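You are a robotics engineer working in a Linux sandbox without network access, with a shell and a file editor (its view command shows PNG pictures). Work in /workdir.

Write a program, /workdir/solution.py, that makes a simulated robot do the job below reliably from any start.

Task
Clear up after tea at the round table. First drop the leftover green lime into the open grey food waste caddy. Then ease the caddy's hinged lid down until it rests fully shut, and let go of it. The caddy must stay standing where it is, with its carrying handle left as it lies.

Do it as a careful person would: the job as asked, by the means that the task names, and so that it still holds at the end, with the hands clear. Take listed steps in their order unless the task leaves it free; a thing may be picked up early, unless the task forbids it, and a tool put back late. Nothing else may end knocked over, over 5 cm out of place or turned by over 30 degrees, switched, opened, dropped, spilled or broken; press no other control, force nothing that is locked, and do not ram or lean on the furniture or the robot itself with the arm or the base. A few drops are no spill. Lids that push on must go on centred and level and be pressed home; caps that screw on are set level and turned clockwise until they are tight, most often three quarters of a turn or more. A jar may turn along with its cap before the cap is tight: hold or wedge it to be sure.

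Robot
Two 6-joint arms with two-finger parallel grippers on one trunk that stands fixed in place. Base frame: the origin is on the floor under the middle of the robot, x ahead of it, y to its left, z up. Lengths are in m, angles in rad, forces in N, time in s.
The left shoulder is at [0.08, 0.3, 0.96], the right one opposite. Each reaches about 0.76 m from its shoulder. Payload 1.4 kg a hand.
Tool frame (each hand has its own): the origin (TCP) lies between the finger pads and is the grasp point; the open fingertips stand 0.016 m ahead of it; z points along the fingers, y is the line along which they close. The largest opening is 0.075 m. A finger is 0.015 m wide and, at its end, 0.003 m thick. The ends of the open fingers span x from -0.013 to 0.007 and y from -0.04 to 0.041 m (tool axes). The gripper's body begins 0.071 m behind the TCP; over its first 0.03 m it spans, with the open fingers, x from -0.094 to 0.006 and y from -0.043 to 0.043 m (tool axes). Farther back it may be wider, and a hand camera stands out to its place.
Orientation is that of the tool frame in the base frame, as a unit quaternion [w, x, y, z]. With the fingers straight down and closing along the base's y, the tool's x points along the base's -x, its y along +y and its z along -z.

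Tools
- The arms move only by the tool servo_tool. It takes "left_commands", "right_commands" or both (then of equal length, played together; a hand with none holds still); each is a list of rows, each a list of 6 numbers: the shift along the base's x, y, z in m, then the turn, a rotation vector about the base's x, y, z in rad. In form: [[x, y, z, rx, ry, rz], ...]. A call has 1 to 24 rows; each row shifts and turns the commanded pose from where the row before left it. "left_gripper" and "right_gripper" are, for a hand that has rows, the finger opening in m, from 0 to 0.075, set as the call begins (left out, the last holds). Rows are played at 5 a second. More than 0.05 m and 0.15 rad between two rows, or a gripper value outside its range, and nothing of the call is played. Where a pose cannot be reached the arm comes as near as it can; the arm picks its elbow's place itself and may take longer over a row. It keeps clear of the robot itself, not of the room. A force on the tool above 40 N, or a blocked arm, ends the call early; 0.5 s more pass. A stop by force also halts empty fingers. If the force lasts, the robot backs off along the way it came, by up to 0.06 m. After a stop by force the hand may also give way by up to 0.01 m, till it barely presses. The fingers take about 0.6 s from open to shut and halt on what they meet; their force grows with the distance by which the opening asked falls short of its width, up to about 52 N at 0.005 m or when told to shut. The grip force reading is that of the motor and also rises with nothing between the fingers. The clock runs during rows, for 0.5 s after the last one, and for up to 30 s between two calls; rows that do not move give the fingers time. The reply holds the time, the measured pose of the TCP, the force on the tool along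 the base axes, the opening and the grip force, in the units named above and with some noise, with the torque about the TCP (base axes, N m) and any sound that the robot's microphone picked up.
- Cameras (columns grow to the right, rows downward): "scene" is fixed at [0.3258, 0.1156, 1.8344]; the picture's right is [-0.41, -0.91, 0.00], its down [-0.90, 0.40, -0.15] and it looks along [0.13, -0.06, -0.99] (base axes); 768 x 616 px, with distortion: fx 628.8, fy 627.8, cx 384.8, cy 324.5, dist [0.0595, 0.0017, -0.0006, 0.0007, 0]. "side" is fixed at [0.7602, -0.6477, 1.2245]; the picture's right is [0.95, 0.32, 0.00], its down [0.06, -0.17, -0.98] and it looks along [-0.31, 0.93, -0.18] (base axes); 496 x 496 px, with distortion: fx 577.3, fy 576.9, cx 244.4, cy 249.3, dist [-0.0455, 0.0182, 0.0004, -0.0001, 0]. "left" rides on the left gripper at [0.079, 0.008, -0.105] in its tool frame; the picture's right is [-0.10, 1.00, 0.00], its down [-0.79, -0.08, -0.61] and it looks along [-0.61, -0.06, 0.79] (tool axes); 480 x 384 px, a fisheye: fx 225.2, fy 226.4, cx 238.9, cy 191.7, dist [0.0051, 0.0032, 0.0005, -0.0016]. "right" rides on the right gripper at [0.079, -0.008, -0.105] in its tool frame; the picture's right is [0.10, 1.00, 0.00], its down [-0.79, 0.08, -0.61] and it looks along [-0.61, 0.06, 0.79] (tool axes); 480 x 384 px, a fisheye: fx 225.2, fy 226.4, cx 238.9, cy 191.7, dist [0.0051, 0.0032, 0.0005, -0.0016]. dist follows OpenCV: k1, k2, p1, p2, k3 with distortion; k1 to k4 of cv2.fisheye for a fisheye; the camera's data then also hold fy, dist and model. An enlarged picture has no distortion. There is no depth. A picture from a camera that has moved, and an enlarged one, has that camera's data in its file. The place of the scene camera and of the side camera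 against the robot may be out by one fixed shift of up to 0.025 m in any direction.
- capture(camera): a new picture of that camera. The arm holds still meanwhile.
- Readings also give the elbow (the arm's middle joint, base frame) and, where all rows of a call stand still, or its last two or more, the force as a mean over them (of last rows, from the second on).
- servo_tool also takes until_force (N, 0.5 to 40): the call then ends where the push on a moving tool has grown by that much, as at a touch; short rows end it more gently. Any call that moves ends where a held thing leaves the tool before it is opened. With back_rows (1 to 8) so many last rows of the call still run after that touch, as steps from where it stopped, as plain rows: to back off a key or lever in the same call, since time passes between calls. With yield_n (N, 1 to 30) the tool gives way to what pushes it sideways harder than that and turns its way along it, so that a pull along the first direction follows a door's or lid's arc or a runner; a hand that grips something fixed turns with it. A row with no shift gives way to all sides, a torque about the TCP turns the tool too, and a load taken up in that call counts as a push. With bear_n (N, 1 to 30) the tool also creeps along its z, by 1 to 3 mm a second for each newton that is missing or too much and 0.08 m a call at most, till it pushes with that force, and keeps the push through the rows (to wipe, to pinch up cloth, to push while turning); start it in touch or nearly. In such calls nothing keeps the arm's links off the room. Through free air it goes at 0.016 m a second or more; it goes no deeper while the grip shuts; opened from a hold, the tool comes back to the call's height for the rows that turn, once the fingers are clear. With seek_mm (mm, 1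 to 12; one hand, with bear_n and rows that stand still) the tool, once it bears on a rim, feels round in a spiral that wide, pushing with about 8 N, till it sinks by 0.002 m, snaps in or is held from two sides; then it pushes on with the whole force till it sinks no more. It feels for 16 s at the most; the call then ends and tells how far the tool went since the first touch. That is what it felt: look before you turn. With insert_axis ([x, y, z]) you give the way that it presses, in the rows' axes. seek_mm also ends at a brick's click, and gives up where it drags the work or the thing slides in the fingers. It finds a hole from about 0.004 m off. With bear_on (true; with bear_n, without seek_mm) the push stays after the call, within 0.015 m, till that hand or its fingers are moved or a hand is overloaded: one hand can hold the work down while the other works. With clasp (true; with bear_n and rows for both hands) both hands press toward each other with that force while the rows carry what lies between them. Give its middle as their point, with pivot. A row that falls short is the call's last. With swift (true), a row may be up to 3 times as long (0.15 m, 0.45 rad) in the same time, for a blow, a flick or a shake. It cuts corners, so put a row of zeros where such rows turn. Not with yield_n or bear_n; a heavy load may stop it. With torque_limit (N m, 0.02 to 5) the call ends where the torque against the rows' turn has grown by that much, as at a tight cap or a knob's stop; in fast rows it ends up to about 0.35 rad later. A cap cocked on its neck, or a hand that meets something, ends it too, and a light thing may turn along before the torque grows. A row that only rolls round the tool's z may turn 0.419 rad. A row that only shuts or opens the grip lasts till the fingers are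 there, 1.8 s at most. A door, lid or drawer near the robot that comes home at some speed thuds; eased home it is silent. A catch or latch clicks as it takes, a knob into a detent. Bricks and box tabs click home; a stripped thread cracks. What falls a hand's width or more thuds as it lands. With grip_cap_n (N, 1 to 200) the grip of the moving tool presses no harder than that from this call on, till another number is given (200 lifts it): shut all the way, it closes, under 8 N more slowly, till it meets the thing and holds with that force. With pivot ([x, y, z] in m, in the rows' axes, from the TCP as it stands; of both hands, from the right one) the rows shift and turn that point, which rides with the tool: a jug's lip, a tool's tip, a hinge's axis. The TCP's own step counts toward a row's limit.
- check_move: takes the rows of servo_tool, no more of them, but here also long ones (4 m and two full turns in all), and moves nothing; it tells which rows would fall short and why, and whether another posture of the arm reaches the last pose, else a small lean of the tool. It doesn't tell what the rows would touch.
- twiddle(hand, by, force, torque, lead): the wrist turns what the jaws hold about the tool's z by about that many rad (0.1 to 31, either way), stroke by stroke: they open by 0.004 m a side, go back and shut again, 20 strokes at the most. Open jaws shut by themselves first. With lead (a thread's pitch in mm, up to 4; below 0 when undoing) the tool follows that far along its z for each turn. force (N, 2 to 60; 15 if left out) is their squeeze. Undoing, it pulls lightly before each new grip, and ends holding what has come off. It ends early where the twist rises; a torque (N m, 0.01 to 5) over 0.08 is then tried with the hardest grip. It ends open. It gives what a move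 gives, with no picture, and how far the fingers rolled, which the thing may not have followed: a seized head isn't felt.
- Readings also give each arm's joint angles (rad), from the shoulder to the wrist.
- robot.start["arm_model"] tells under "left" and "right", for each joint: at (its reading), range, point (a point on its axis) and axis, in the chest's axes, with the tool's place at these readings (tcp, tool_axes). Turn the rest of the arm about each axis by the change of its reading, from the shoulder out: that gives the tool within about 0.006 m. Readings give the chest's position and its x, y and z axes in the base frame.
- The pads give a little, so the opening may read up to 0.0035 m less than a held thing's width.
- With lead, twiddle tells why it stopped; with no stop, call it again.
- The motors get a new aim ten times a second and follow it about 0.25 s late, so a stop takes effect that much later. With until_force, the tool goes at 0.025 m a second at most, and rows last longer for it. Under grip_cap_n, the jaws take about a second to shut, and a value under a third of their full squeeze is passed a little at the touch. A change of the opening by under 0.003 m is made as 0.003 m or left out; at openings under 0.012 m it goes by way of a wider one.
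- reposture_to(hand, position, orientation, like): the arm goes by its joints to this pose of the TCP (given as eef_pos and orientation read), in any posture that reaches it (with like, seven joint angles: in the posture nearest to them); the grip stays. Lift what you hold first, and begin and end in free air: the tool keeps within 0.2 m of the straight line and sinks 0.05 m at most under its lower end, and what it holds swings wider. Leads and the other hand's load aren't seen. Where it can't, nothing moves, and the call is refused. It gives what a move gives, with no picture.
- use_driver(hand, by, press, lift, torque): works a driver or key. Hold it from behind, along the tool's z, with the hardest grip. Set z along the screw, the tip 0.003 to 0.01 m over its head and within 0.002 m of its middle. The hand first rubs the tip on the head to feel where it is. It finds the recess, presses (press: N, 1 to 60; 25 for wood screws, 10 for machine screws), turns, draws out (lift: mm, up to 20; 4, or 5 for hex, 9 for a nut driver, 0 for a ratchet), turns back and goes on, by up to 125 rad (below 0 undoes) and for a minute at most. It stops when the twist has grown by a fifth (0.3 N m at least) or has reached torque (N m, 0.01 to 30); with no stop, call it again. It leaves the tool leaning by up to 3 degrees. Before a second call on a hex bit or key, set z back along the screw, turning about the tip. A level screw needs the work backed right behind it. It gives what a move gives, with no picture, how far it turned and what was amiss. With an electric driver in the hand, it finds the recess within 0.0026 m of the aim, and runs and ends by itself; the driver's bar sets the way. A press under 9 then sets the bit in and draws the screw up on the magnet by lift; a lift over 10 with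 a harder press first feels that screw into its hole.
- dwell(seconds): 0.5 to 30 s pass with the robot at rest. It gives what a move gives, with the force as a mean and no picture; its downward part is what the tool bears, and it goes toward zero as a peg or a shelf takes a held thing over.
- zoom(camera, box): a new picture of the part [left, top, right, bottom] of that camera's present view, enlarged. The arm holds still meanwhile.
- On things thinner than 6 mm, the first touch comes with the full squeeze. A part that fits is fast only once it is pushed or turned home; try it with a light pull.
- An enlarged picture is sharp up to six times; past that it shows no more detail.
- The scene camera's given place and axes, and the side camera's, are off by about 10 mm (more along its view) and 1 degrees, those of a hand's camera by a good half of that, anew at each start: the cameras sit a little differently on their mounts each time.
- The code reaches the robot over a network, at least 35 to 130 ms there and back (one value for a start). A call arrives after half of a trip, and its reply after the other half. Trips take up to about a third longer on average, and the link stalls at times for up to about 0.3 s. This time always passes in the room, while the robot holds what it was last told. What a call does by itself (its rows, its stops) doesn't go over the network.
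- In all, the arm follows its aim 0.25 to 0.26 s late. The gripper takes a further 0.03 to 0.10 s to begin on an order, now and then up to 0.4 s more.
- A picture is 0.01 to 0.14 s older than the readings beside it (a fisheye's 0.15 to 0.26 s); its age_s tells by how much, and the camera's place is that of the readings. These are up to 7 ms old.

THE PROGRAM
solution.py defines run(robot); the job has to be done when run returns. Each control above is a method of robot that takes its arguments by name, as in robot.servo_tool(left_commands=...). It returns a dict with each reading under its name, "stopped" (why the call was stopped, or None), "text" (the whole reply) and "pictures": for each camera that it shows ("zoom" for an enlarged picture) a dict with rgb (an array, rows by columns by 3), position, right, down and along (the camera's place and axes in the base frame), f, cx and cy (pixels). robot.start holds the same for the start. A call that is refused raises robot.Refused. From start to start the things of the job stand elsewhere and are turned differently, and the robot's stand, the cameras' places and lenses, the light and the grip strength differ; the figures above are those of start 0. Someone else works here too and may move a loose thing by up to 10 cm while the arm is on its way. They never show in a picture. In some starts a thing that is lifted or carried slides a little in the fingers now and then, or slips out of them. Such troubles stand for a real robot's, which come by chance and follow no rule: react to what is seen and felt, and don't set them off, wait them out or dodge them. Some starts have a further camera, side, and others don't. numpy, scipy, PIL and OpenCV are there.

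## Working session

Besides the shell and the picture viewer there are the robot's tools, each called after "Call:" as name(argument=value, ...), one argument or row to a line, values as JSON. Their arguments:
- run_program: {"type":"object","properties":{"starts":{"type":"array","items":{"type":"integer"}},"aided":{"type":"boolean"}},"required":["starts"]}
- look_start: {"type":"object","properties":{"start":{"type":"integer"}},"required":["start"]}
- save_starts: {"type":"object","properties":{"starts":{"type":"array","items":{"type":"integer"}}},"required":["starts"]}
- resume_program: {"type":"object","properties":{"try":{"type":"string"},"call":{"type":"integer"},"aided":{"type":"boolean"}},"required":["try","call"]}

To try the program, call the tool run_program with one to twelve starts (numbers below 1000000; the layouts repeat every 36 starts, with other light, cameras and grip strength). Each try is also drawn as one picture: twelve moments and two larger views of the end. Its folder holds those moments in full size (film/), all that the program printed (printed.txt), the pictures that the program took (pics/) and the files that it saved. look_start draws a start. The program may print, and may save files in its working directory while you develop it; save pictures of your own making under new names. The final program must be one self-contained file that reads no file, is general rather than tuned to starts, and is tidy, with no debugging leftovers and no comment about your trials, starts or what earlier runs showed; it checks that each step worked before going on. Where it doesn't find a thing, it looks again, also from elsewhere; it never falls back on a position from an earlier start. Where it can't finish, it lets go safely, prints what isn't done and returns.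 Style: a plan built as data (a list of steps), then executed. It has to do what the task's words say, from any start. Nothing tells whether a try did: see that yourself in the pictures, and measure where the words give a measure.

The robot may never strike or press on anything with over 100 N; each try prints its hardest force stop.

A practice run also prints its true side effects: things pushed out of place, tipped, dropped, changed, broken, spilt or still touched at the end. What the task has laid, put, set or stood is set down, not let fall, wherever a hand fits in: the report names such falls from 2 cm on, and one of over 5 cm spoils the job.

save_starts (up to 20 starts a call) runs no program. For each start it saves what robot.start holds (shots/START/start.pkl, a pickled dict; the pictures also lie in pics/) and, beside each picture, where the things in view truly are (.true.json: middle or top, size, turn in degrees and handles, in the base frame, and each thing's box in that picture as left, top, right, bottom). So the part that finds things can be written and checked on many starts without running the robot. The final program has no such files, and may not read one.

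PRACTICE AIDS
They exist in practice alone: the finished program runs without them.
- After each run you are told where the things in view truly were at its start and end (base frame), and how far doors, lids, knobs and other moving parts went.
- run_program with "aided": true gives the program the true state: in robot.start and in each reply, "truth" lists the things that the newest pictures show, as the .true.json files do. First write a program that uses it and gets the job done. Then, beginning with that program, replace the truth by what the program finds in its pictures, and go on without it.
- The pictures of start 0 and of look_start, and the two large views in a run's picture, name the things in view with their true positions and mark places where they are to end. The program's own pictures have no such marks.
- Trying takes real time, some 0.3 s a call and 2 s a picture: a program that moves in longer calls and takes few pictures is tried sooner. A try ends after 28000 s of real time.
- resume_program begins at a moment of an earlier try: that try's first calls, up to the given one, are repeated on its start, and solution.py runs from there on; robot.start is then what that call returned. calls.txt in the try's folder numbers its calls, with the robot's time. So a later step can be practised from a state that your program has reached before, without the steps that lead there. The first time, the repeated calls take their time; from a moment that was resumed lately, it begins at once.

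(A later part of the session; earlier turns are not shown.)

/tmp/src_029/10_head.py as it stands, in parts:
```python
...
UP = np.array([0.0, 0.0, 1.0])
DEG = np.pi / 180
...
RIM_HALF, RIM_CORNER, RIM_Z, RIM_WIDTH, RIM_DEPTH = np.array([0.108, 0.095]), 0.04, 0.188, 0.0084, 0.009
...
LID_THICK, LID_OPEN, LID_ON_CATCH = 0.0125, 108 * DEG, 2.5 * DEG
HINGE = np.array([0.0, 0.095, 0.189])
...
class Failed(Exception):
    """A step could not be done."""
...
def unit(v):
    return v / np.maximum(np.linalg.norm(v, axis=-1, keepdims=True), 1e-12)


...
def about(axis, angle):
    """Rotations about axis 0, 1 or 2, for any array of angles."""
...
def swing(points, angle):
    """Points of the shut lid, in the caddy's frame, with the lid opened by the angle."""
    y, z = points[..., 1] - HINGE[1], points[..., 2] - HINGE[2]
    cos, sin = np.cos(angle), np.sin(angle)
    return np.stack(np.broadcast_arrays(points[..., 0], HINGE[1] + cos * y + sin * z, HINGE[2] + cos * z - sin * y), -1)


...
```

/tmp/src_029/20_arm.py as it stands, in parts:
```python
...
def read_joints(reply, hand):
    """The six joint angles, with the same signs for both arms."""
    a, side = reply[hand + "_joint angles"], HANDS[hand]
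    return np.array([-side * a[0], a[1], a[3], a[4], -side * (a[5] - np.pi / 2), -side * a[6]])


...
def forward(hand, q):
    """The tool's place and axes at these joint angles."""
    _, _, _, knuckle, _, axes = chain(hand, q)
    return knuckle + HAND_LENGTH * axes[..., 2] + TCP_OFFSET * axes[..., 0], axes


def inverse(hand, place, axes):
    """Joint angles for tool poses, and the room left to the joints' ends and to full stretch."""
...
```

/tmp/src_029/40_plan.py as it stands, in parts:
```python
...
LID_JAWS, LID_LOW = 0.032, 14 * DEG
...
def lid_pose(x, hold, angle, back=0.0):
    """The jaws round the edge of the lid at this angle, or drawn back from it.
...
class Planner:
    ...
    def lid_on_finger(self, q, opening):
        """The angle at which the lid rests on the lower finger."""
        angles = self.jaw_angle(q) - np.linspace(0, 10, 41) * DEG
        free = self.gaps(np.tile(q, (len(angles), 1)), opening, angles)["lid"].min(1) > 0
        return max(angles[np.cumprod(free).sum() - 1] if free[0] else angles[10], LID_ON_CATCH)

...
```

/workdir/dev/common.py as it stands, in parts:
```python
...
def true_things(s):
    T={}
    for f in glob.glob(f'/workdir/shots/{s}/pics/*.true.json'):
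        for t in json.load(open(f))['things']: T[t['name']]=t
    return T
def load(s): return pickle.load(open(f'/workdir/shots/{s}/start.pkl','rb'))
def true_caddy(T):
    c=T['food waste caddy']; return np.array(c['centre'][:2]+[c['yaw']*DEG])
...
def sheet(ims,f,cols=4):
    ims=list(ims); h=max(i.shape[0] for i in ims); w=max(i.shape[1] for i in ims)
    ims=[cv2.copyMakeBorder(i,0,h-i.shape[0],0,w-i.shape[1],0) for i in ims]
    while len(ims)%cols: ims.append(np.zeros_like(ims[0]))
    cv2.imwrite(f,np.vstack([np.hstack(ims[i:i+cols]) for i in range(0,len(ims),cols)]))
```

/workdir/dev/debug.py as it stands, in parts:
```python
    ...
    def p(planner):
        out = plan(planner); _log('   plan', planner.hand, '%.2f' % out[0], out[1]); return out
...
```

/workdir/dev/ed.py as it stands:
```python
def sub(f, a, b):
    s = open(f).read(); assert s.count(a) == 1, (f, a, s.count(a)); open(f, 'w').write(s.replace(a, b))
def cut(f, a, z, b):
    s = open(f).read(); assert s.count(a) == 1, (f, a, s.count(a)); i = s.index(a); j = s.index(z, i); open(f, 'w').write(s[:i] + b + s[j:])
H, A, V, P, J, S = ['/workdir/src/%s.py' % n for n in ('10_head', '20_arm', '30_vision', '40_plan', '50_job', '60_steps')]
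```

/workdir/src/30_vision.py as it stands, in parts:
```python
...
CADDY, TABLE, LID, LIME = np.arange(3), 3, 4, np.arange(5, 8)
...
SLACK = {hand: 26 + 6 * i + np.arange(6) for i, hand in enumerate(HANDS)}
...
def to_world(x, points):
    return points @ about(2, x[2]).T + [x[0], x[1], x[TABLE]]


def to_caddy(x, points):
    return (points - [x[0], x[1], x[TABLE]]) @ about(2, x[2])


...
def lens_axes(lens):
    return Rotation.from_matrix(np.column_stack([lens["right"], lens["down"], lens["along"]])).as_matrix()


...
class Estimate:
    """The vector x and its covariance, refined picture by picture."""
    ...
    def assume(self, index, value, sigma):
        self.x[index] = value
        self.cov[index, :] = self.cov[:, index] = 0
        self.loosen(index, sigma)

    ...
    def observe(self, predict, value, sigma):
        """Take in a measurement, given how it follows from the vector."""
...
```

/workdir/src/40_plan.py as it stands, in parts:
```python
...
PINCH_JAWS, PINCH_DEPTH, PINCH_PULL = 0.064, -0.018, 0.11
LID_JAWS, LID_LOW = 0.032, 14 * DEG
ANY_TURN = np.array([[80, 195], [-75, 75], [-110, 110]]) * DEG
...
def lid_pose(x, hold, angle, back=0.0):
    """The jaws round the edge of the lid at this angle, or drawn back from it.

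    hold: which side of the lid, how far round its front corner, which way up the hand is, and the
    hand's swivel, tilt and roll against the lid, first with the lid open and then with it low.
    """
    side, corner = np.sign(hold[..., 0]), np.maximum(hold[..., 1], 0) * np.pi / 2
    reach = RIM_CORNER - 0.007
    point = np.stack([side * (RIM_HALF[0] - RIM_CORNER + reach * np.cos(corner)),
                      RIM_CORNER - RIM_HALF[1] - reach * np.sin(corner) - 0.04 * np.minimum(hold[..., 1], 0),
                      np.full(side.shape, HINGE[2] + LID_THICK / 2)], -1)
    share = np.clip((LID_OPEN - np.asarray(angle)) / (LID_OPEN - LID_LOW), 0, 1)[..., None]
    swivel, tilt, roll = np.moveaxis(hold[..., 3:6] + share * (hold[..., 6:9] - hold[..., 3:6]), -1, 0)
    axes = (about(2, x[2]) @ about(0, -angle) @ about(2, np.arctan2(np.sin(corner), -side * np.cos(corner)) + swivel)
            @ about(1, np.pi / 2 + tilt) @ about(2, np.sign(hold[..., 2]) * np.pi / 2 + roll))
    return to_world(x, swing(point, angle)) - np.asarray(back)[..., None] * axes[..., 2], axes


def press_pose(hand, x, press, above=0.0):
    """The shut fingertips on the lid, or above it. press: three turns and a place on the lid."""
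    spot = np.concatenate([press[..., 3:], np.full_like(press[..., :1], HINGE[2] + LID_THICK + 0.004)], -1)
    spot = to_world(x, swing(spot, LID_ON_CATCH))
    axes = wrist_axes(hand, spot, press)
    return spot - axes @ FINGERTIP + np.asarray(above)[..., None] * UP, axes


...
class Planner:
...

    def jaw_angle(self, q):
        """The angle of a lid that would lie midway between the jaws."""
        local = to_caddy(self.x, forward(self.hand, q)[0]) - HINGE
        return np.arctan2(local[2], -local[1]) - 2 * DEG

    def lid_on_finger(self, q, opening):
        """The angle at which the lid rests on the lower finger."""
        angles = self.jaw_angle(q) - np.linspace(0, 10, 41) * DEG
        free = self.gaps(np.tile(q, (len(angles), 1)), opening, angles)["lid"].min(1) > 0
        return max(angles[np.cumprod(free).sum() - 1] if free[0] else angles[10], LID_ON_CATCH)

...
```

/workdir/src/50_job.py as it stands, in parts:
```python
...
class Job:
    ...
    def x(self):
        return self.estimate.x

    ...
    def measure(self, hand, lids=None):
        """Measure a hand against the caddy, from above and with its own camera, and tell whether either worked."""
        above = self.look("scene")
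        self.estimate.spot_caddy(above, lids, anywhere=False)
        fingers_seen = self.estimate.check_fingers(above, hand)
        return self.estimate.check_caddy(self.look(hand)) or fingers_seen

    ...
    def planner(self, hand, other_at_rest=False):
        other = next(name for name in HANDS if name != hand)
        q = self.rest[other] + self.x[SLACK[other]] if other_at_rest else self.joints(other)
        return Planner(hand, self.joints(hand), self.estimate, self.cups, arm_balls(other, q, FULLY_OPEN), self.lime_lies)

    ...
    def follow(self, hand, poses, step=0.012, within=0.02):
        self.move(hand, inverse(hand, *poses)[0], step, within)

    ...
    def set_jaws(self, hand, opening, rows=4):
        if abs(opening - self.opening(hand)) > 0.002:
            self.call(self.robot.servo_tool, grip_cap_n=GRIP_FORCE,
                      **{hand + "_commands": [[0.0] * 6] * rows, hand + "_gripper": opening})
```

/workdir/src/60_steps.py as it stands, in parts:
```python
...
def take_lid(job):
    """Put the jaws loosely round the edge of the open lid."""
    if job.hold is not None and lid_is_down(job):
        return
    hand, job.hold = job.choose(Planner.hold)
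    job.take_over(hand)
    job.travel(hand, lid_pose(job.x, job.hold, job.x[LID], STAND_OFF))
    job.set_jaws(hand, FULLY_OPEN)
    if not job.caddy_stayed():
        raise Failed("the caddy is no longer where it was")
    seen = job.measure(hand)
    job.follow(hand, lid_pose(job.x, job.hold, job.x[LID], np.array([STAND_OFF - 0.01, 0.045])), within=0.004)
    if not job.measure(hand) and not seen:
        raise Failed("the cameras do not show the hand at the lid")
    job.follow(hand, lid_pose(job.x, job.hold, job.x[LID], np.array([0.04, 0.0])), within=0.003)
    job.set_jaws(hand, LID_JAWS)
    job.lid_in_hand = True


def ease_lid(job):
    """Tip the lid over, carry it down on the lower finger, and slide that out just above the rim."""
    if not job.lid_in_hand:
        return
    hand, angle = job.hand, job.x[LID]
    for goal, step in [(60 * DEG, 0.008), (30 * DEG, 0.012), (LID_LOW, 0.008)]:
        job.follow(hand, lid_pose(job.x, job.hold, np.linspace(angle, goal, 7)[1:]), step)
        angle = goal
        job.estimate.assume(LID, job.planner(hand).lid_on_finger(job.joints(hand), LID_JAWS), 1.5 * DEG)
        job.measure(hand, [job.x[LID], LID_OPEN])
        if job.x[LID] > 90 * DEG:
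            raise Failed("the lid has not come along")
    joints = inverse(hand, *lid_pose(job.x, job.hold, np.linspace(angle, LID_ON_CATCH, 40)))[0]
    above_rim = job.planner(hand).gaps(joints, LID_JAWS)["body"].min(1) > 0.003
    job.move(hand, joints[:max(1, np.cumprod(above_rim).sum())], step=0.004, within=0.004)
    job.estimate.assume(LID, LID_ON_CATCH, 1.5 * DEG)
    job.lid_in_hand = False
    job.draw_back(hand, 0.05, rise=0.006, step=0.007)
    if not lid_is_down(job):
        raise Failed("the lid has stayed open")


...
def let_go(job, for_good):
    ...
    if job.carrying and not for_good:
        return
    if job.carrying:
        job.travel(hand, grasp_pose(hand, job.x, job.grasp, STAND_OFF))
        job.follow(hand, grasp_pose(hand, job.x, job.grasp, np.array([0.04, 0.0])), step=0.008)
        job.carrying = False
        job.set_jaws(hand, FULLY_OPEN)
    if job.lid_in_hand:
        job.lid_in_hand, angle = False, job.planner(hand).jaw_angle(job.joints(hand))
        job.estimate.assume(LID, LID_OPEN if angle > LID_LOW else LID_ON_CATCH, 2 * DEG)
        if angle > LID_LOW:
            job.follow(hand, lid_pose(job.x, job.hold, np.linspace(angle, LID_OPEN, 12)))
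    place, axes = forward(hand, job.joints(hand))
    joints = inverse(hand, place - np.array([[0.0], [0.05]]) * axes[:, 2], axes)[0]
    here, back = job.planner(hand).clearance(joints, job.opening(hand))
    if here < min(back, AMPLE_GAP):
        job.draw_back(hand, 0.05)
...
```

Call:
run_program(
  starts=[37,17,109,67,70,61,12,94],
  aided=true,
)

```text
start 37: the program ran to its end; ended at 168 s after 93 calls; force stops 0; side effects: none; picture: runs/032_start37/film.png
truly, at the start (base frame, m): lime middle [0.472, 0.072, 0.744], turned 65.0 degrees; food waste caddy middle [0.565, -0.146, 0.819], turned -117.0 degrees; food waste caddy lid middle [0.681, -0.207, 1.004], turned to 108.0 degrees (shut 0.0, open 108.0); food waste caddy handle middle [0.648, -0.19, 0.878], turned to -94.0 degrees (shut -94.0, open 94.0); cornflower teacup middle [0.778, -0.259, 0.754], turned -59.0 degrees
truly, at the end (base frame, m): lime middle [0.51, -0.143, 0.749], turned 172.0 degrees; food waste caddy middle [0.564, -0.146, 0.819], turned -117.0 degrees; food waste caddy lid middle [0.563, -0.146, 0.92], turned to -0.0 degrees (shut 0.0, open 108.0); food waste caddy handle middle [0.647, -0.189, 0.878], turned to -94.0 degrees (shut -94.0, open 94.0); cloth-bound book middle [0.057, -0.627, 1.0], turned 134.0 degrees; cloth-bound book middle [0.087, -0.66, 1.006], turned 134.0 degrees; cloth-bound book middle [0.024, -0.594, 0.995], turned 137.0 degrees; cloth-bound book middle [0.121, -0.691, 1.011], turned 134.0 degrees; cloth-bound book middle [0.153, -0.724, 1.017], turned 135.0 degrees; cornflower teacup middle [0.778, -0.259, 0.754], turned -59.0 degrees
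truly, parts that move: food waste caddy lid turns from 0 (shut) to 108 (open) degrees: 108 at the start, -0 to 108 on the way, -0 at the end; food waste caddy handle turns from -94 (shut) to 94 (open) degrees: -94 at the start, -94 to -94 on the way, -94 at the end
The lime is in the caddy, and the lid is shut.

start 17: the program ran to its end; ended at 173 s after 90 calls; force stops 0; side effects: none; picture: runs/032_start17/film.png
truly, at the start (base frame, m): lime middle [0.451, 0.07, 0.744], turned -42.0 degrees; food waste caddy middle [0.593, -0.155, 0.819], turned 16.0 degrees; food waste caddy lid middle [0.558, -0.029, 1.004], turned to 108.0 degrees (shut 0.0, open 108.0); food waste caddy handle middle [0.568, -0.065, 0.878], turned to -94.0 degrees (shut -94.0, open 94.0); cornflower teacup middle [0.784, -0.265, 0.754], turned -59.0 degrees
truly, at the end (base frame, m): lime middle [0.654, -0.092, 0.749], turned 51.0 degrees; food waste caddy middle [0.597, -0.129, 0.819], turned 9.0 degrees; food waste caddy lid middle [0.597, -0.13, 0.92], turned to -0.0 degrees (shut 0.0, open 108.0); food waste caddy handle middle [0.582, -0.036, 0.878], turned to -94.0 degrees (shut -94.0, open 94.0); cloth-bound book middle [0.057, -0.627, 1.0], turned 134.0 degrees; cloth-bound book middle [0.087, -0.66, 1.006], turned 134.0 degrees; cloth-bound book middle [0.024, -0.594, 0.995], turned 137.0 degrees
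truly, parts that move: food waste caddy lid turns from 0 (shut) to 108 (open) degrees: 108 at the start, -0 to 108 on the way, -0 at the end; food waste caddy handle turns from -94 (shut) to 94 (open) degrees: -94 at the start, -94 to -94 on the way, -94 at the end
The lime is in the caddy, and the lid is shut.

start 109: the program ran to its end; ended at 168 s after 94 calls; force stops 0; side effects: none; picture: runs/032_start109/film.png
truly, at the start (base frame, m): lime middle [0.472, 0.072, 0.744], turned 65.0 degrees; food waste caddy middle [0.565, -0.146, 0.819], turned -117.0 degrees; food waste caddy lid middle [0.681, -0.207, 1.004], turned to 108.0 degrees (shut 0.0, open 108.0); food waste caddy handle middle [0.648, -0.19, 0.878], turned to -94.0 degrees (shut -94.0, open 94.0); cornflower teacup middle [0.778, -0.259, 0.754], turned -59.0 degrees
truly, at the end (base frame, m): lime middle [0.56, -0.084, 0.751], turned 173.0 degrees; food waste caddy middle [0.564, -0.146, 0.819], turned -117.0 degrees; food waste caddy lid middle [0.563, -0.146, 0.92], turned to -0.0 degrees (shut 0.0, open 108.0); food waste caddy handle middle [0.647, -0.19, 0.878], turned to -94.0 degrees (shut -94.0, open 94.0); cloth-bound book middle [0.057, -0.627, 1.0], turned 134.0 degrees; cloth-bound book middle [0.087, -0.66, 1.006], turned 134.0 degrees; cloth-bound book middle [0.024, -0.594, 0.995], turned 137.0 degrees; cloth-bound book middle [0.121, -0.691, 1.011], turned 134.0 degrees; cloth-bound book middle [0.153, -0.724, 1.017], turned 135.0 degrees; cornflower teacup middle [0.778, -0.259, 0.754], turned -59.0 degrees
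truly, parts that move: food waste caddy lid turns from 0 (shut) to 108 (open) degrees: 108 at the start, -0 to 108 on the way, -0 at the end; food waste caddy handle turns from -94 (shut) to 94 (open) degrees: -94 at the start, -94 to -94 on the way, -94 at the end
The lime is in the caddy, and the lid is shut.

start 67: the program ran to its end; ended at 184 s after 91 calls; force stops 0; side effects: none; picture: runs/032_start67/film.png
truly, at the start (base frame, m): lime middle [0.411, 0.013, 0.744], turned 136.0 degrees; food waste caddy middle [0.532, -0.106, 0.819], turned -44.0 degrees; food waste caddy lid middle [0.622, -0.012, 1.004], turned to 108.0 degrees (shut 0.0, open 108.0); cornflower teacup middle [0.679, -0.256, 0.754], turned -59.0 degrees; food waste caddy handle middle [0.597, -0.039, 0.878], turned to -94.0 degrees (shut -94.0, open 94.0)
truly, at the end (base frame, m): lime middle [0.534, -0.042, 0.749], turned -103.0 degrees; food waste caddy middle [0.532, -0.105, 0.819], turned -45.0 degrees; food waste caddy lid middle [0.531, -0.106, 0.92], turned to -0.0 degrees (shut 0.0, open 108.0); cornflower teacup middle [0.679, -0.256, 0.754], turned -59.0 degrees; food waste caddy handle middle [0.598, -0.038, 0.878], turned to -94.0 degrees (shut -94.0, open 94.0); cloth-bound book middle [0.057, -0.627, 1.0], turned 134.0 degrees; cloth-bound book middle [0.024, -0.594, 0.995], turned 137.0 degrees; cloth-bound book middle [0.087, -0.66, 1.006], turned 134.0 degrees; cloth-bound book middle [0.121, -0.691, 1.011], turned 134.0 degrees; cloth-bound book middle [0.153, -0.724, 1.017], turned 135.0 degrees
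truly, parts that move: food waste caddy lid turns from 0 (shut) to 108 (open) degrees: 108 at the start, -0 to 108 on the way, -0 at the end; food waste caddy handle turns from -94 (shut) to 94 (open) degrees: -94 at the start, -94 to -94 on the way, -94 at the end
The lime is in the caddy, and the lid is shut.

start 70: the program ran to its end; ended at 146 s after 85 calls; force stops 0; side effects: none; picture: runs/032_start70/film.png
truly, at the start (base frame, m): lime middle [0.394, -0.044, 0.744], turned -142.0 degrees; food waste caddy middle [0.58, 0.037, 0.819], turned -66.0 degrees; food waste caddy lid middle [0.699, 0.09, 1.004], turned to 108.0 degrees (shut 0.0, open 108.0); food waste caddy handle middle [0.666, 0.075, 0.878], turned to -94.0 degrees (shut -94.0, open 94.0); cornflower teacup middle [0.801, -0.205, 0.754], turned -59.0 degrees
truly, at the end (base frame, m): lime middle [0.63, 0.022, 0.751], turned 15.0 degrees; food waste caddy middle [0.581, 0.037, 0.819], turned -66.0 degrees; food waste caddy lid middle [0.58, 0.037, 0.92], turned to -0.0 degrees (shut 0.0, open 108.0); food waste caddy handle middle [0.667, 0.075, 0.878], turned to -94.0 degrees (shut -94.0, open 94.0); cloth-bound book middle [0.092, -0.662, 1.0], turned 134.0 degrees; cloth-bound book middle [0.122, -0.695, 1.006], turned 134.0 degrees; cloth-bound book middle [0.156, -0.727, 1.011], turned 134.0 degrees
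truly, parts that move: food waste caddy lid turns from 0 (shut) to 108 (open) degrees: 108 at the start, -0 to 108 on the way, -0 at the end; food waste caddy handle turns from -94 (shut) to 94 (open) degrees: -94 at the start, -94 to -94 on the way, -94 at the end
The lime is in the caddy, and the lid is shut.

start 61: the program ran to its end; ended at 184 s after 102 calls; force stops 0; side effects: none; picture: runs/032_start61/film.png
truly, at the start (base frame, m): lime middle [0.402, 0.121, 0.744], turned -116.0 degrees; food waste caddy middle [0.503, -0.018, 0.819], turned 31.0 degrees; food waste caddy lid middle [0.437, 0.095, 1.004], turned to 108.0 degrees (shut 0.0, open 108.0); food waste caddy handle middle [0.455, 0.063, 0.878], turned to -94.0 degrees (shut -94.0, open 94.0); cornflower teacup middle [0.657, -0.137, 0.754], turned -59.0 degrees
truly, at the end (base frame, m): lime middle [0.475, -0.079, 0.751], turned 57.0 degrees; food waste caddy middle [0.503, -0.018, 0.819], turned 30.0 degrees; food waste caddy lid middle [0.503, -0.019, 0.92], turned to -0.0 degrees (shut 0.0, open 108.0); food waste caddy handle middle [0.455, 0.063, 0.878], turned to -94.0 degrees (shut -94.0, open 94.0); cornflower teacup middle [0.657, -0.137, 0.754], turned -59.0 degrees; cloth-bound book middle [0.057, -0.627, 1.0], turned 134.0 degrees; cloth-bound book middle [0.024, -0.594, 0.995], turned 137.0 degrees; cloth-bound book middle [0.087, -0.66, 1.006], turned 134.0 degrees; cloth-bound book middle [0.121, -0.691, 1.011], turned 134.0 degrees; cloth-bound book middle [0.153, -0.724, 1.017], turned 135.0 degrees
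truly, parts that move: food waste caddy lid turns from 0 (shut) to 108 (open) degrees: 108 at the start, -0 to 108 on the way, -0 at the end; food waste caddy handle turns from -94 (shut) to 94 (open) degrees: -94 at the start, -94 to -94 on the way, -94 at the end
The lime is in the caddy, and the lid is shut.

start 12: the program ran to its end; ended at 176 s after 94 calls; force stops 0; side effects: none; picture: runs/032_start12/film.png
truly, at the start (base frame, m): lime middle [0.371, 0.047, 0.744], turned -56.0 degrees; food waste caddy middle [0.56, -0.137, 0.819], turned -78.0 degrees; food waste caddy lid middle [0.688, -0.11, 1.004], turned to 108.0 degrees (shut 0.0, open 108.0); food waste caddy handle middle [0.652, -0.118, 0.878], turned to -94.0 degrees (shut -94.0, open 94.0); cornflower teacup middle [0.8, -0.206, 0.754], turned -59.0 degrees
truly, at the end (base frame, m): lime middle [0.589, -0.11, 0.751], turned -89.0 degrees; food waste caddy middle [0.561, -0.137, 0.819], turned -78.0 degrees; food waste caddy lid middle [0.56, -0.137, 0.92], turned to -0.0 degrees (shut 0.0, open 108.0); food waste caddy handle middle [0.653, -0.118, 0.878], turned to -94.0 degrees (shut -94.0, open 94.0); cloth-bound book middle [0.059, -0.63, 0.995], turned 137.0 degrees; cloth-bound book middle [0.092, -0.662, 1.0], turned 134.0 degrees; cloth-bound book middle [0.122, -0.695, 1.006], turned 134.0 degrees; cloth-bound book middle [0.156, -0.727, 1.011], turned 134.0 degrees
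truly, parts that move: food waste caddy lid turns from 0 (shut) to 108 (open) degrees: 108 at the start, -0 to 108 on the way, -0 at the end; food waste caddy handle turns from -94 (shut) to 94 (open) degrees: -94 at the start, -94 to -94 on the way, -94 at the end
The lime is in the caddy, and the lid is shut.

start 94: the program ran to its end; ended at 170 s after 91 calls; force stops 0; side effects: none; picture: runs/032_start94/film.png
truly, at the start (base frame, m): lime middle [0.457, -0.029, 0.744], turned -129.0 degrees; food waste caddy middle [0.652, 0.013, 0.819], turned -123.0 degrees; food waste caddy lid middle [0.762, -0.058, 1.004], turned to 108.0 degrees (shut 0.0, open 108.0); food waste caddy handle middle [0.731, -0.038, 0.878], turned to -94.0 degrees (shut -94.0, open 94.0); cornflower teacup middle [0.796, -0.139, 0.754], turned -59.0 degrees
truly, at the end (base frame, m): lime middle [0.724, 0.03, 0.753], turned -35.0 degrees; food waste caddy middle [0.654, 0.013, 0.819], turned -122.0 degrees; food waste caddy lid middle [0.653, 0.014, 0.92], turned to -0.0 degrees (shut 0.0, open 108.0); cloth-bound book middle [0.057, -0.627, 1.0], turned 134.0 degrees; cloth-bound book middle [0.024, -0.594, 0.995], turned 137.0 degrees; cloth-bound book middle [0.087, -0.66, 1.006], turned 134.0 degrees; cloth-bound book middle [0.121, -0.691, 1.011], turned 134.0 degrees; cloth-bound book middle [0.153, -0.724, 1.017], turned 135.0 degrees
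truly, parts that move: food waste caddy lid turns from 0 (shut) to 108 (open) degrees: 108 at the start, -0 to 108 on the way, -0 at the end; food waste caddy handle turns from -94 (shut) to 94 (open) degrees: -94 at the start, -94 to -94 on the way, -94 at the end
The lime is in the caddy, and the lid is shut.
```

```bash
cd /workdir; python dev/summ.py 032
```

```text
start12 | s75 l79 r68 s76 r57 s76 r60 s72 s76 s76 f92 l94 s76 f89 l93 s84 f89 l66 s67 f74 l72 s69 f71 l73 s77 r83 s79 | lid 86.5 54.7 25.8 11.5 10.9 3.4 2.6 | Fz 2.9 | 37:drop_ thud; 90:press click
start17 | s66 f81 l61 r72 s67 r71 s66 r83 s64 s64 s64 r55 s63 r57 s70 r50 s69 f88 r54 s58 f86 r65 s69 s70 r88 s69 | lid 86.0 56.8 24.4 10.0 2.5 | Fz 2.8 | 37:drop_ caddy moved 2,2; 37:drop_ thud; 63:ease_ caddy moved -2,8; 68:ease_ caddy moved 1,8; 73:ease_ caddy moved 3,8; 86:press click
start37 | s79 f72 l59 r62 s79 r64 s78 r!00 s80 s79 s79 f80 r62 s79 f90 r80 s78 f80 r62 s69 f86 r61 s67 f86 r57 s69 r66 s68 | lid 87.3 57.8 27.0 10.8 3.5 2.5 | Fz 2.0 | 42:drop_ thud; 89:press click
start61 | s68 f81 l66 r67 s67 f88 l72 s67 l70 s78 s71 s72 r58 s72 r61 s72 f69 r60 s67 f87 r52 s65 f76 r59 s61 s63 r91 s65 | lid 86.3 56.0 25.5 10.2 3.3 2.5 | Fz 2.9 | 46:drop_ thud; 98:press click
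start67 | s68 l74 r65 s69 r59 s70 r49 s69 s68 s69 f77 l57 s69 f80 l63 s75 l67 s62 f71 l70 s65 f81 l66 s64 s65 r74 s66 | lid 84.6 55.4 25.8 9.2 3.4 2.6 | Fz 3.0 | 37:drop_ thud; 87:press click
start70 | s72 l61 r64 s72 l70 s75 l67 s74 s76 s75 f87 l72 s77 f91 l67 s57 f94 l56 s59 f79 l48 s63 f72 l62 s63 s56 l80 s59 | lid 82.6 53.8 27.4 9.7 3.5 2.5 | Fz 2.9 | 37:drop_ thud; 81:press click
start94 | s69 l74 r71 s71 l61 s70 l53 s69 s71 s71 f90 r77 s71 f84 r63 s68 r68 s66 f81 r66 s67 f75 r61 s63 s63 r67 s58 | lid 87.1 54.5 27.2 9.6 3.0 2.6 | Fz 2.7 | 37:drop_ thud; 74:ease_ caddy moved 2,1; 87:press caddy moved -2,-1; 87:press click
start109 | s79 l63 r76 s79 r68 s79 r!00 s76 s79 s79 f90 r70 s80 f88 r64 s77 f80 r69 s74 f77 r62 s66 f73 r70 s76 s75 r85 s74 | lid 85.6 57.4 26.4 10.2 3.2 2.6 | Fz 2.3 | 41:drop_ thud; 90:press click
```

```bash
cd /workdir; sed -n '/step take_lid/,/step press_lid/p' runs/032_start17/log.txt | cut -c1-170; python - <<'EOF'
import cv2,glob,numpy as np
exec(open('/workdir/dev/common.py').read())
R='runs/032_start17/'
ims=[cv2.imread(f) for f in sorted(glob.glob(R+'fit_0[67]*_right.jpg')) if 'scene' not in f][:4]
sc=[cv2.resize(cv2.imread(f)[60:444,200:680],(480,384)) for f in sorted(glob.glob(R+'fit_0[67]*_scene_right.jpg')+glob.glob(R+'fit_0[67]*_scene.jpg'))][:4]
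sheet(ims+sc,'dev/a.png',4)
EOF
ls runs/032_start17/ | grep fit_0[67]
```

```text
## step take_lid
   plan left 0.33 [-0.21  -0.804  0.52   0.328  0.162 -0.083 -0.693  0.323 -0.009]
   plan right 0.86 [-0.694  0.455  0.871  0.061 -0.    -0.051 -0.158  0.035 -0.029]
43 t75.3 rows21 d[-223.  219.  148.] r [ 0.396 -0.028  1.128] op 0.0746 Fz -3.5 lid 108.0 [0.595, -0.153, 0.819] [0.647, -0.11, 0.749]   
      err [-0.1 -2.1 -2. ] [-0.2 -0.1  0.4  0.2 -0.2 -0.2]
45 t76.4 scene r [ 0.396 -0.028  1.128] op 0.0746 Fz -1.4 lid 108.0 [0.595, -0.153, 0.819] [0.647, -0.11, 0.749]   
   fit scene caddy True match 0.64 n 262 lid 107.9 
47 t79.6 scene r [ 0.396 -0.028  1.129] op 0.0746 Fz -1.3 lid 108.0 [0.595, -0.153, 0.819] [0.647, -0.11, 0.749]   
   fit scene caddy True match 0.64 n 262 lid 107.9 
49 t82.1 right r [ 0.396 -0.028  1.129] op 0.0746 Fz -1.3 lid 108.0 [0.595, -0.153, 0.819] [0.647, -0.11, 0.749]   
   fit right caddy True match 0.55 n 183 lid 107.9 tcp in caddy [-155.  179.  402.] shift [ 0.5  8.9 -3. ] sd [3.1 1.3 2.7]
50 t85.0 rows6 d[ 38.  -2. -30.] r [ 0.431 -0.032  1.108] op 0.0746 Fz 1.5 lid 108.0 [0.595, -0.153, 0.819] [0.647, -0.11, 0.749]   
      err [1.  2.3 1.3] [ 0.2  0.4 -0.8  0.1  0.2  0.1]
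52 t86.0 scene r [ 0.431 -0.032  1.108] op 0.0746 Fz 1.3 lid 108.0 [0.595, -0.153, 0.819] [0.647, -0.11, 0.749]   
   fit scene caddy True match 0.63 n 257 lid 107.9 
54 t88.5 right r [ 0.431 -0.032  1.108] op 0.0746 Fz 2.0 lid 108.0 [0.595, -0.153, 0.819] [0.647, -0.11, 0.749]   
   fit right caddy True match 0.57 n 169 lid 107.9 tcp in caddy [-123.  167.  382.] shift [0.3 1.3 0.3] sd [2.7 1.  2.1]
55 t91.3 rows6 d[ 33.  -5. -32.] r [ 0.463 -0.037  1.077] op 0.0746 Fz 1.4 lid 108.0 [0.595, -0.153, 0.819] [0.647, -0.11, 0.749]   
      err [-0.3 -0.7 -0. ] [ 0.  -0.2  0.3 -0.1  0.2  0. ]
56 t94.3 rows4 d[0. 0. 0.] r [ 0.464 -0.036  1.073] op 0.0316 Fz -2.2 lid 108.0 [0.595, -0.153, 0.819] [0.647, -0.11, 0.749]   
## step ease_lid
57 t98.1 rows16 d[ 16. -71.  25.] r [ 0.481 -0.106  1.092] op 0.0316 Fz 3.5 lid 86.0 [0.595, -0.153, 0.819] [0.647, -0.11, 0.749]   
58 t101.9 rows16 d[ 17. -64. -17.] r [ 0.5   -0.172  1.074] op 0.0316 Fz 1.7 lid 56.8 [0.595, -0.153, 0.819] [0.647, -0.11, 0.749]   
      err [-0.3 -2.2  3.9] [-0.3 -0.3 -0.4  0.6  0.2  0.7]
60 t102.9 scene r [ 0.5   -0.172  1.074] op 0.0316 Fz 2.2 lid 56.8 [0.595, -0.153, 0.819] [0.647, -0.11, 0.749]   
   fit scene caddy True match 0.70 n 131 lid 58.2 
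62 t105.7 right r [ 0.5   -0.173  1.074] op 0.0316 Fz 2.1 lid 56.7 [0.595, -0.153, 0.819] [0.647, -0.11, 0.749]   
   fit right caddy False match 0.50 n 156 lid 57.8 tcp in caddy [-94.  11. 345.] shift [-3.3 -0.7  5.9] sd [3.9 6.3 5.9]
   fit right caddy False match 0.54 n 147 lid 57.9 tcp in caddy [-94.  11. 345.] shift [-6.5  1.9  8.4] sd [ 6.5 12.  14.1]
   fit right caddy True match 0.50 n 156 lid 57.8 tcp in caddy [-97.  10. 351.] shift [-3.3 -0.7  5.9] sd [1.6 1.5 1.1]
63 t112.0 rows15 d[ 21. -59. -77.] r [ 0.519 -0.231  1.004] op 0.0316 Fz 1.6 lid 24.4 [0.593, -0.145, 0.819] [0.648, -0.105, 0.749]   
      err [-0.7  1.  -1.3] [ 0.2 -0.   0.1  0.4  0.3  0. ]
65 t113.0 scene r [ 0.519 -0.231  1.004] op 0.0316 Fz 1.2 lid 24.4 [0.593, -0.145, 0.819] [0.648, -0.105, 0.749]   
   fit scene caddy True match 0.69 n 172 lid 27.3 
   fit scene fingr True match 0.88 n 66 lid 27.3 tcp in caddy [-91. -69. 278.] shift [-0.9 -4.1 -1.7] sd [1.3 1.3 2.9]
67 t115.8 right r [ 0.519 -0.231  1.004] op 0.0316 Fz 1.3 lid 24.3 [0.593, -0.145, 0.819] [0.648, -0.105, 0.749]   
   fit right caddy False match 0.54 n 225 lid 27.1 tcp in caddy [-91. -69. 278.] shift [-1.   1.1  2.4] sd [1.7 1.7 2.9]
   fit right caddy False match 0.57 n 228 lid 26.5 tcp in caddy [-91. -69. 278.] shift [-4.9  2.7  4.9] sd [ 5.3 10.4 12.2]
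   fit right caddy True match 0.54 n 225 lid 27.1 tcp in caddy [-92. -68. 280.] shift [-1.   1.1  2.4] sd [1.1 0.9 0.8]
68 t122.0 rows14 d[ -0.  -3. -43.] r [ 0.52  -0.235  0.962] op 0.0316 Fz 1.1 lid 10.0 [0.594, -0.137, 0.819] [0.65, -0.1, 0.749]   
      err [ 0.2 -1.1  0.4] [-0.1 -0.2  0.2 -0.2  0.4 -0.1]
70 t123.0 scene r [ 0.52  -0.235  0.962] op 0.0316 Fz 1.5 lid 10.0 [0.594, -0.137, 0.819] [0.65, -0.1, 0.749]   
   fit scene caddy True match 0.58 n 153 lid 11.2 
   fit scene fingr True match 0.86 n 66 lid 11.2 tcp in caddy [-95. -77. 236.] shift [-0.1 -0.3 -0.2] sd [1.2 1.4 2.3]
72 t125.8 right r [ 0.52  -0.235  0.962] op 0.0316 Fz 1.6 lid 9.9 [0.594, -0.137, 0.819] [0.65, -0.1, 0.749]   
   fit right caddy True match 0.65 n 166 lid 10.3 tcp in caddy [-96. -78. 239.] shift [-0.8 -1.2  2.6] sd [1.3 0.9 0.6]
73 t130.4 rows15 d[  3.   3. -25.] r [ 0.523 -0.23   0.937] op 0.0316 Fz 1.5 lid 2.5 [0.597, -0.129, 0.819] [0.654, -0.091, 0.749]   
      err [-0.8  1.9  1. ] [ 0.2 -0.2  0.1  0.1 -0.1 -0.1]
74 t132.9 rows10 d[-36. -34.  17.] r [ 0.488 -0.264  0.948] op 0.0316 Fz -2.5 lid 2.5 [0.597, -0.129, 0.819] [0.654, -0.091, 0.749]   
      err [ 0.8  0.3 -0.1] [ 0.1  0.7 -0.  -1.9 -0.   0.9]
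76 t134.0 scene r [ 0.488 -0.264  0.948] op 0.0316 Fz -2.9 lid 2.5 [0.597, -0.129, 0.819] [0.654, -0.091, 0.749]   
   fit scene caddy True match 0.69 n 142 lid 3.2 
## step press_lid
fit_060_scene.jpg
fit_062_right.jpg
fit_065_scene.jpg
fit_065_scene_right.jpg
fit_067_right.jpg
fit_070_scene.jpg
fit_070_scene_right.jpg
fit_072_right.jpg
fit_076_scene.jpg
```

View /workdir/dev/a.png

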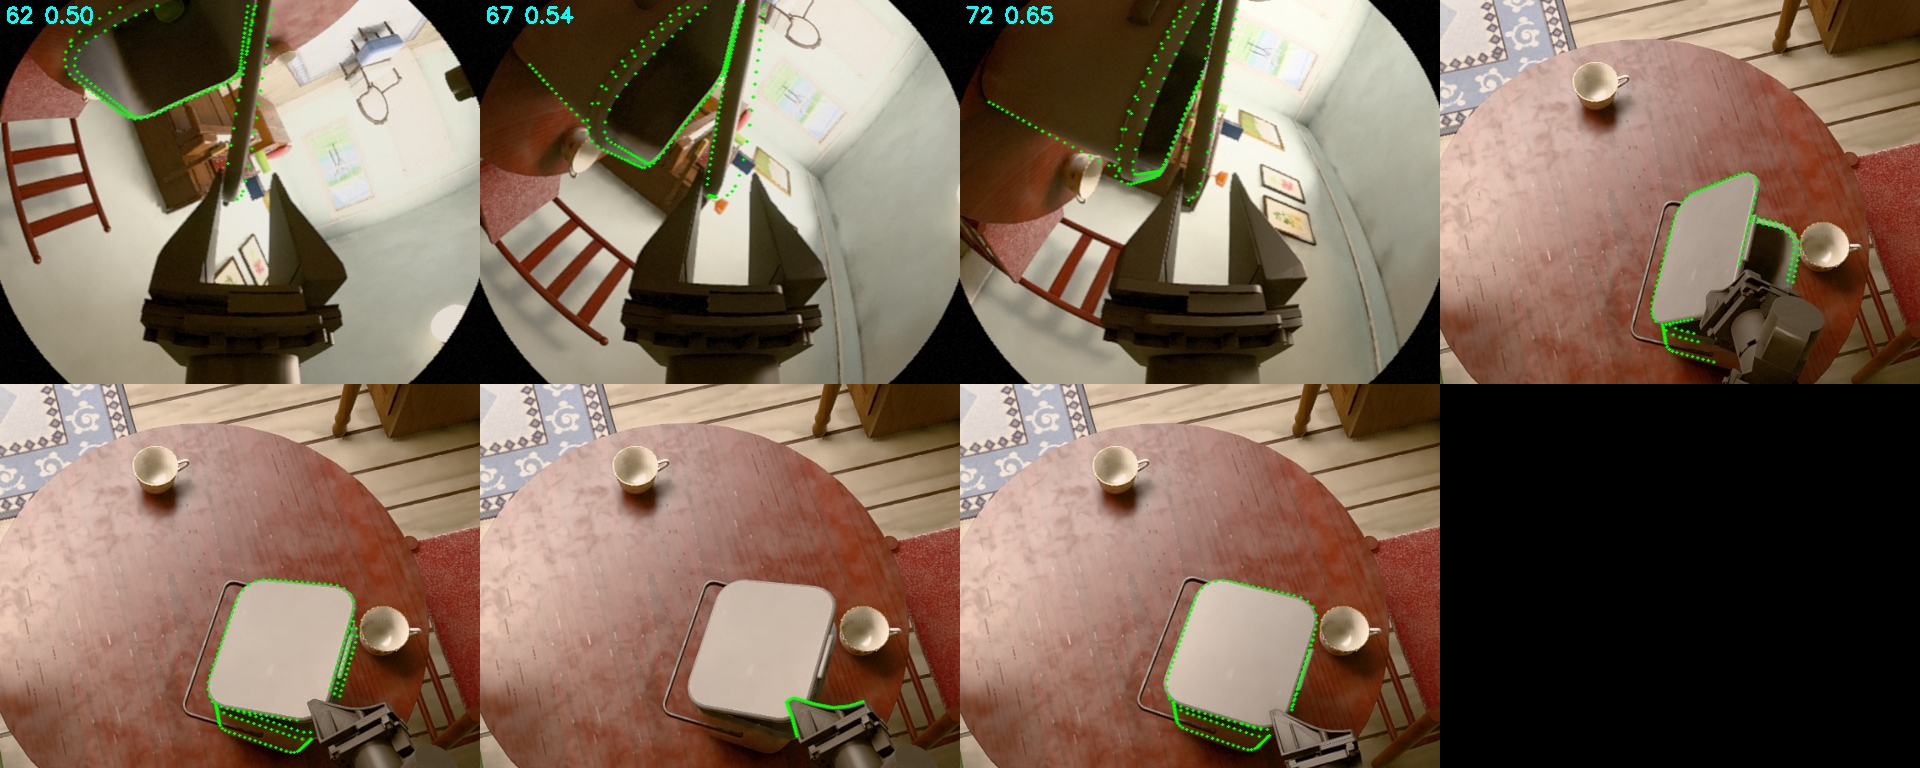

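```bash
cd /workdir; python - <<'EOF'
exec(open('/workdir/dev/common.py').read())
ims=[]
for s in sorted(int(s) for s in os.listdir('shots')):
    d=load(s)
    if 'side' not in d['pictures']: continue
    tc=true_caddy(true_things(s)); x=Estimate().x; x[:3]=tc; L=d['pictures']['side']; eye=to_caddy(x,np.array(L['position']))
    if eye[1]>0.0: continue
    c=to_world(x,swing(np.array([0,-0.02,0.19]),LID_OPEN)); p=(c-L['position'])@lens_axes(L); u=np.int32(p[:2]/p[2]*L['f']+[L['cx'],L['cy']])
    im=cv2.copyMakeBorder((255*(L['rgb'][...,::-1]/255.)**0.7).astype('u1'),200,200,200,200,0)[u[1]+80:u[1]+320,u[0]+80:u[0]+320]; ims.append(cv2.resize(im,(480,480),interpolation=cv2.INTER_CUBIC))
for f in ('062','067','072'):
    g=[g for g in sorted(glob.glob('runs/032_start17/pics/*_right.png'))][{'062':-4,'067':-3,'072':-2}[f]]
    ims.insert(0,cv2.resize((255*(cv2.imread(g)[110:230,170:290]/255.)**0.6).astype('u1'),(480,480),interpolation=cv2.INTER_CUBIC))
sheet(ims[:8],'dev/a.png',4)
EOF
```

```text
(no output)
```

View /workdir/dev/a.png

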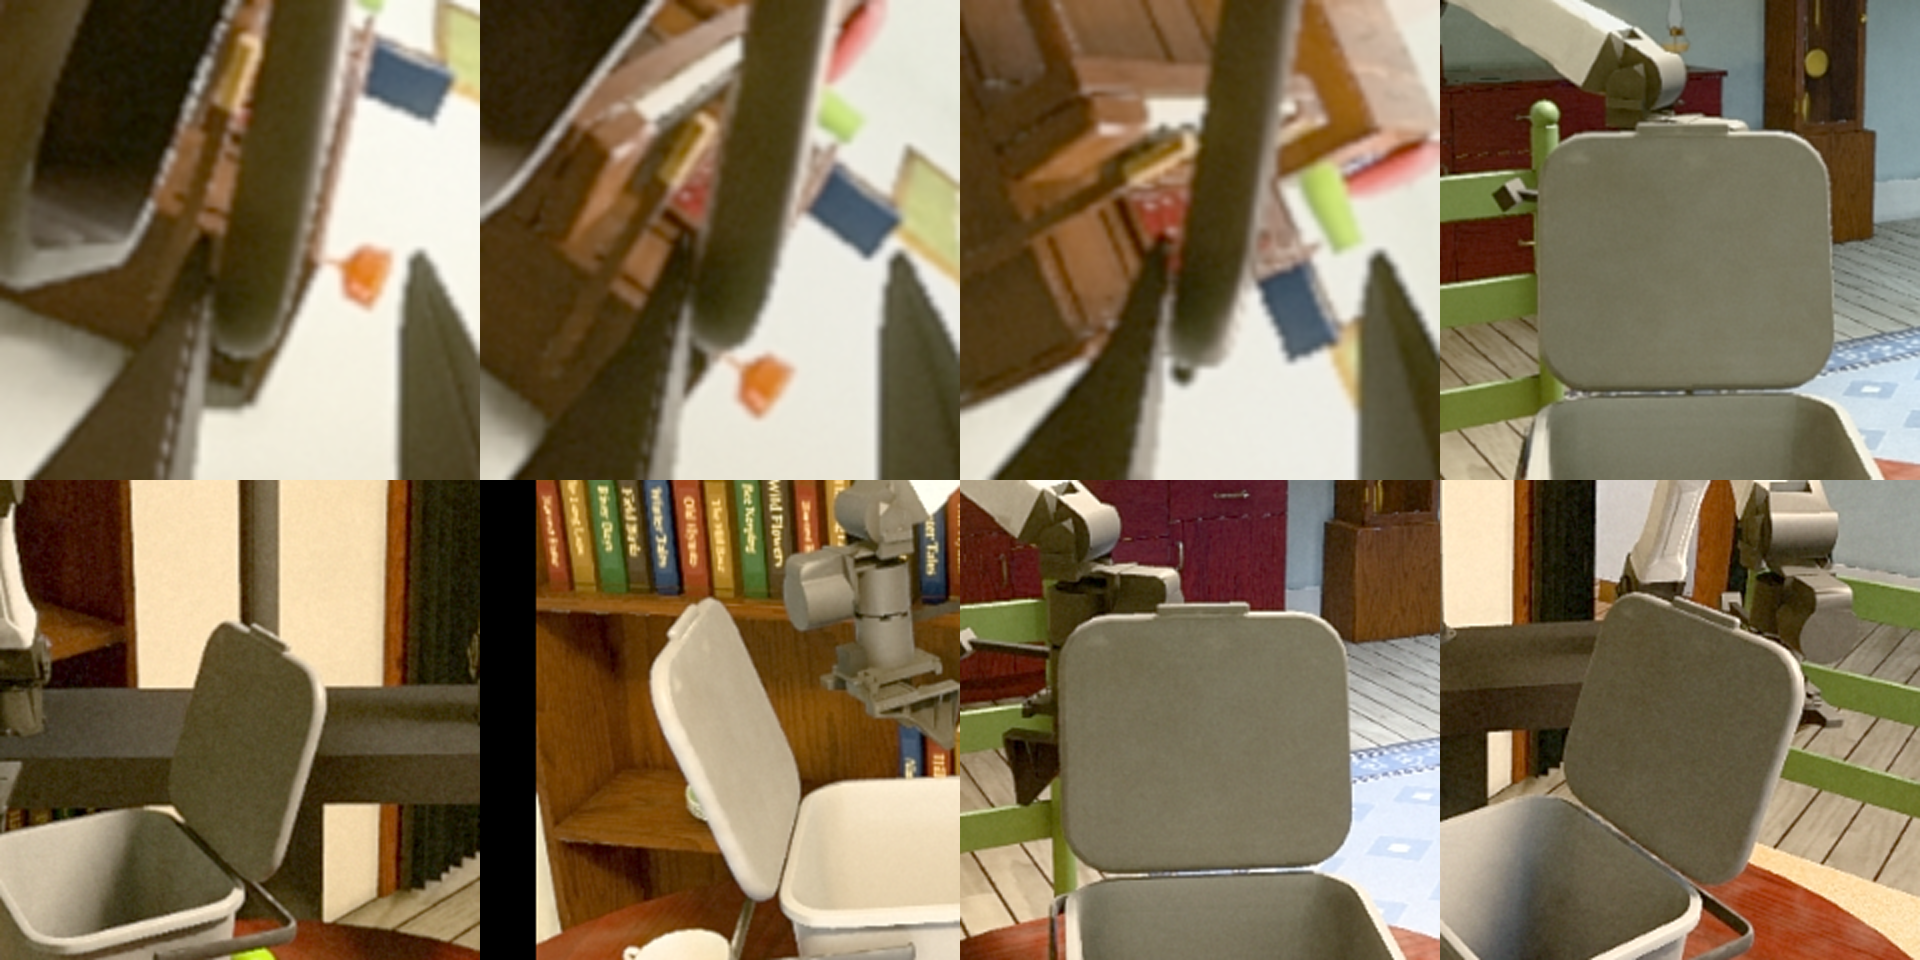

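```bash
cd /workdir; python - <<'EOF'
exec(open('dev/ed.py').read())
sub(P,"LID_JAWS, LID_LOW = 0.032, 14 * DEG","LID_JAWS, LID_DEPTH, LID_PLAY, LID_LOW = 0.034, 0.011, 0.012, 14 * DEG")
sub(P,"reach = RIM_CORNER - 0.007","reach = RIM_CORNER - LID_DEPTH")
cut(P,"    def jaw_angle(self, q):","    def lid_on_finger(","")
sub(P,"angles = self.jaw_angle(q) - np.linspace","angles = jaw_angle(self.hand, self.x, q) - np.linspace")
sub(P,"def press_pose(",'''def lid_arc(hand, x, hold, q, angles):
    """As lid_pose, going on from these joint angles. The finger keeps its place on the lid, unless that is far off."""
    places, axes = lid_pose(x, hold, angles)
    lid_axes = about(2, x[2]) @ about(0, -angles)
    off = (forward(hand, q)[0] - places[0]) @ lid_axes[0] * (1 - UP)
    return places + lid_axes @ (unit(off) * min(np.linalg.norm(off), LID_PLAY)), axes


def jaw_angle(hand, x, q):
    """The angle of a lid that would lie midway between the jaws."""
    local = to_caddy(x, forward(hand, q)[0]) - HINGE
    return np.arctan2(local[2], -local[1]) - 2 * DEG


def press_pose(''')
sub(S,'''    job.follow(hand, lid_pose(job.x, job.hold, job.x[LID], np.array([0.04, 0.0])), within=0.003)
    job.set_jaws(hand, LID_JAWS)
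    job.lid_in_hand = True

''','''    job.follow(hand, lid_pose(job.x, job.hold, job.x[LID], np.array([0.04, 0.0])), within=0.004)
    job.measure(hand)
    job.follow(hand, lid_pose(job.x, job.hold, job.x[LID]), within=0.003)
    job.set_jaws(hand, LID_JAWS)
    job.lid_in_hand = True


def lid_came_along(job):
    """Measure the hand with the lid taken to lie on its lower finger, and tell whether it does."""
    hand, q = job.hand, read_joints(job.reading, job.hand)

    def below_jaws(x):
        return np.array([jaw_angle(hand, x, q + x[SLACK[hand]]) - x[LID]])
    job.estimate.assume(LID, job.planner(hand).lid_on_finger(job.joints(hand), LID_JAWS), 10 * DEG)
    job.estimate.observe(below_jaws, below_jaws(job.x), [0.8 * DEG])
    job.measure(hand, [job.x[LID], LID_OPEN])
    return job.x[LID] < 90 * DEG

''')
cut(S,"        job.follow(hand, lid_pose(job.x, job.hold, np.linspace(angle, goal, 7)[1:]), step)","    above_rim =",'''        job.follow(hand, lid_arc(hand, job.x, job.hold, job.joints(hand), np.linspace(angle, goal, 7)), step)
        angle = goal
        if not lid_came_along(job):
            raise Failed("the jaws have missed the lid")
    joints = inverse(hand, *lid_arc(hand, job.x, job.hold, job.joints(hand), np.linspace(angle, LID_ON_CATCH, 40)))[0]
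''')
sub(S,"job.planner(hand).jaw_angle(job.joints(hand))","jaw_angle(hand, job.x, job.joints(hand))")
EOF
sed -n '/^def ease_lid/,/^def press_lid/p' src/60_steps.py
```

```text
def ease_lid(job):
    """Tip the lid over, carry it down on the lower finger, and slide that out just above the rim."""
    if not job.lid_in_hand:
        return
    hand, angle = job.hand, job.x[LID]
    for goal, step in [(60 * DEG, 0.008), (30 * DEG, 0.012), (LID_LOW, 0.008)]:
        job.follow(hand, lid_arc(hand, job.x, job.hold, job.joints(hand), np.linspace(angle, goal, 7)), step)
        angle = goal
        if not lid_came_along(job):
            raise Failed("the jaws have missed the lid")
    joints = inverse(hand, *lid_arc(hand, job.x, job.hold, job.joints(hand), np.linspace(angle, LID_ON_CATCH, 40)))[0]
    above_rim = job.planner(hand).gaps(joints, LID_JAWS)["body"].min(1) > 0.003
    job.move(hand, joints[:max(1, np.cumprod(above_rim).sum())], step=0.004, within=0.004)
    job.estimate.assume(LID, LID_ON_CATCH, 1.5 * DEG)
    job.lid_in_hand = False
    job.draw_back(hand, 0.05, rise=0.006, step=0.007)
    if not lid_is_down(job):
        raise Failed("the lid has stayed open")


def press_lid(job):
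```

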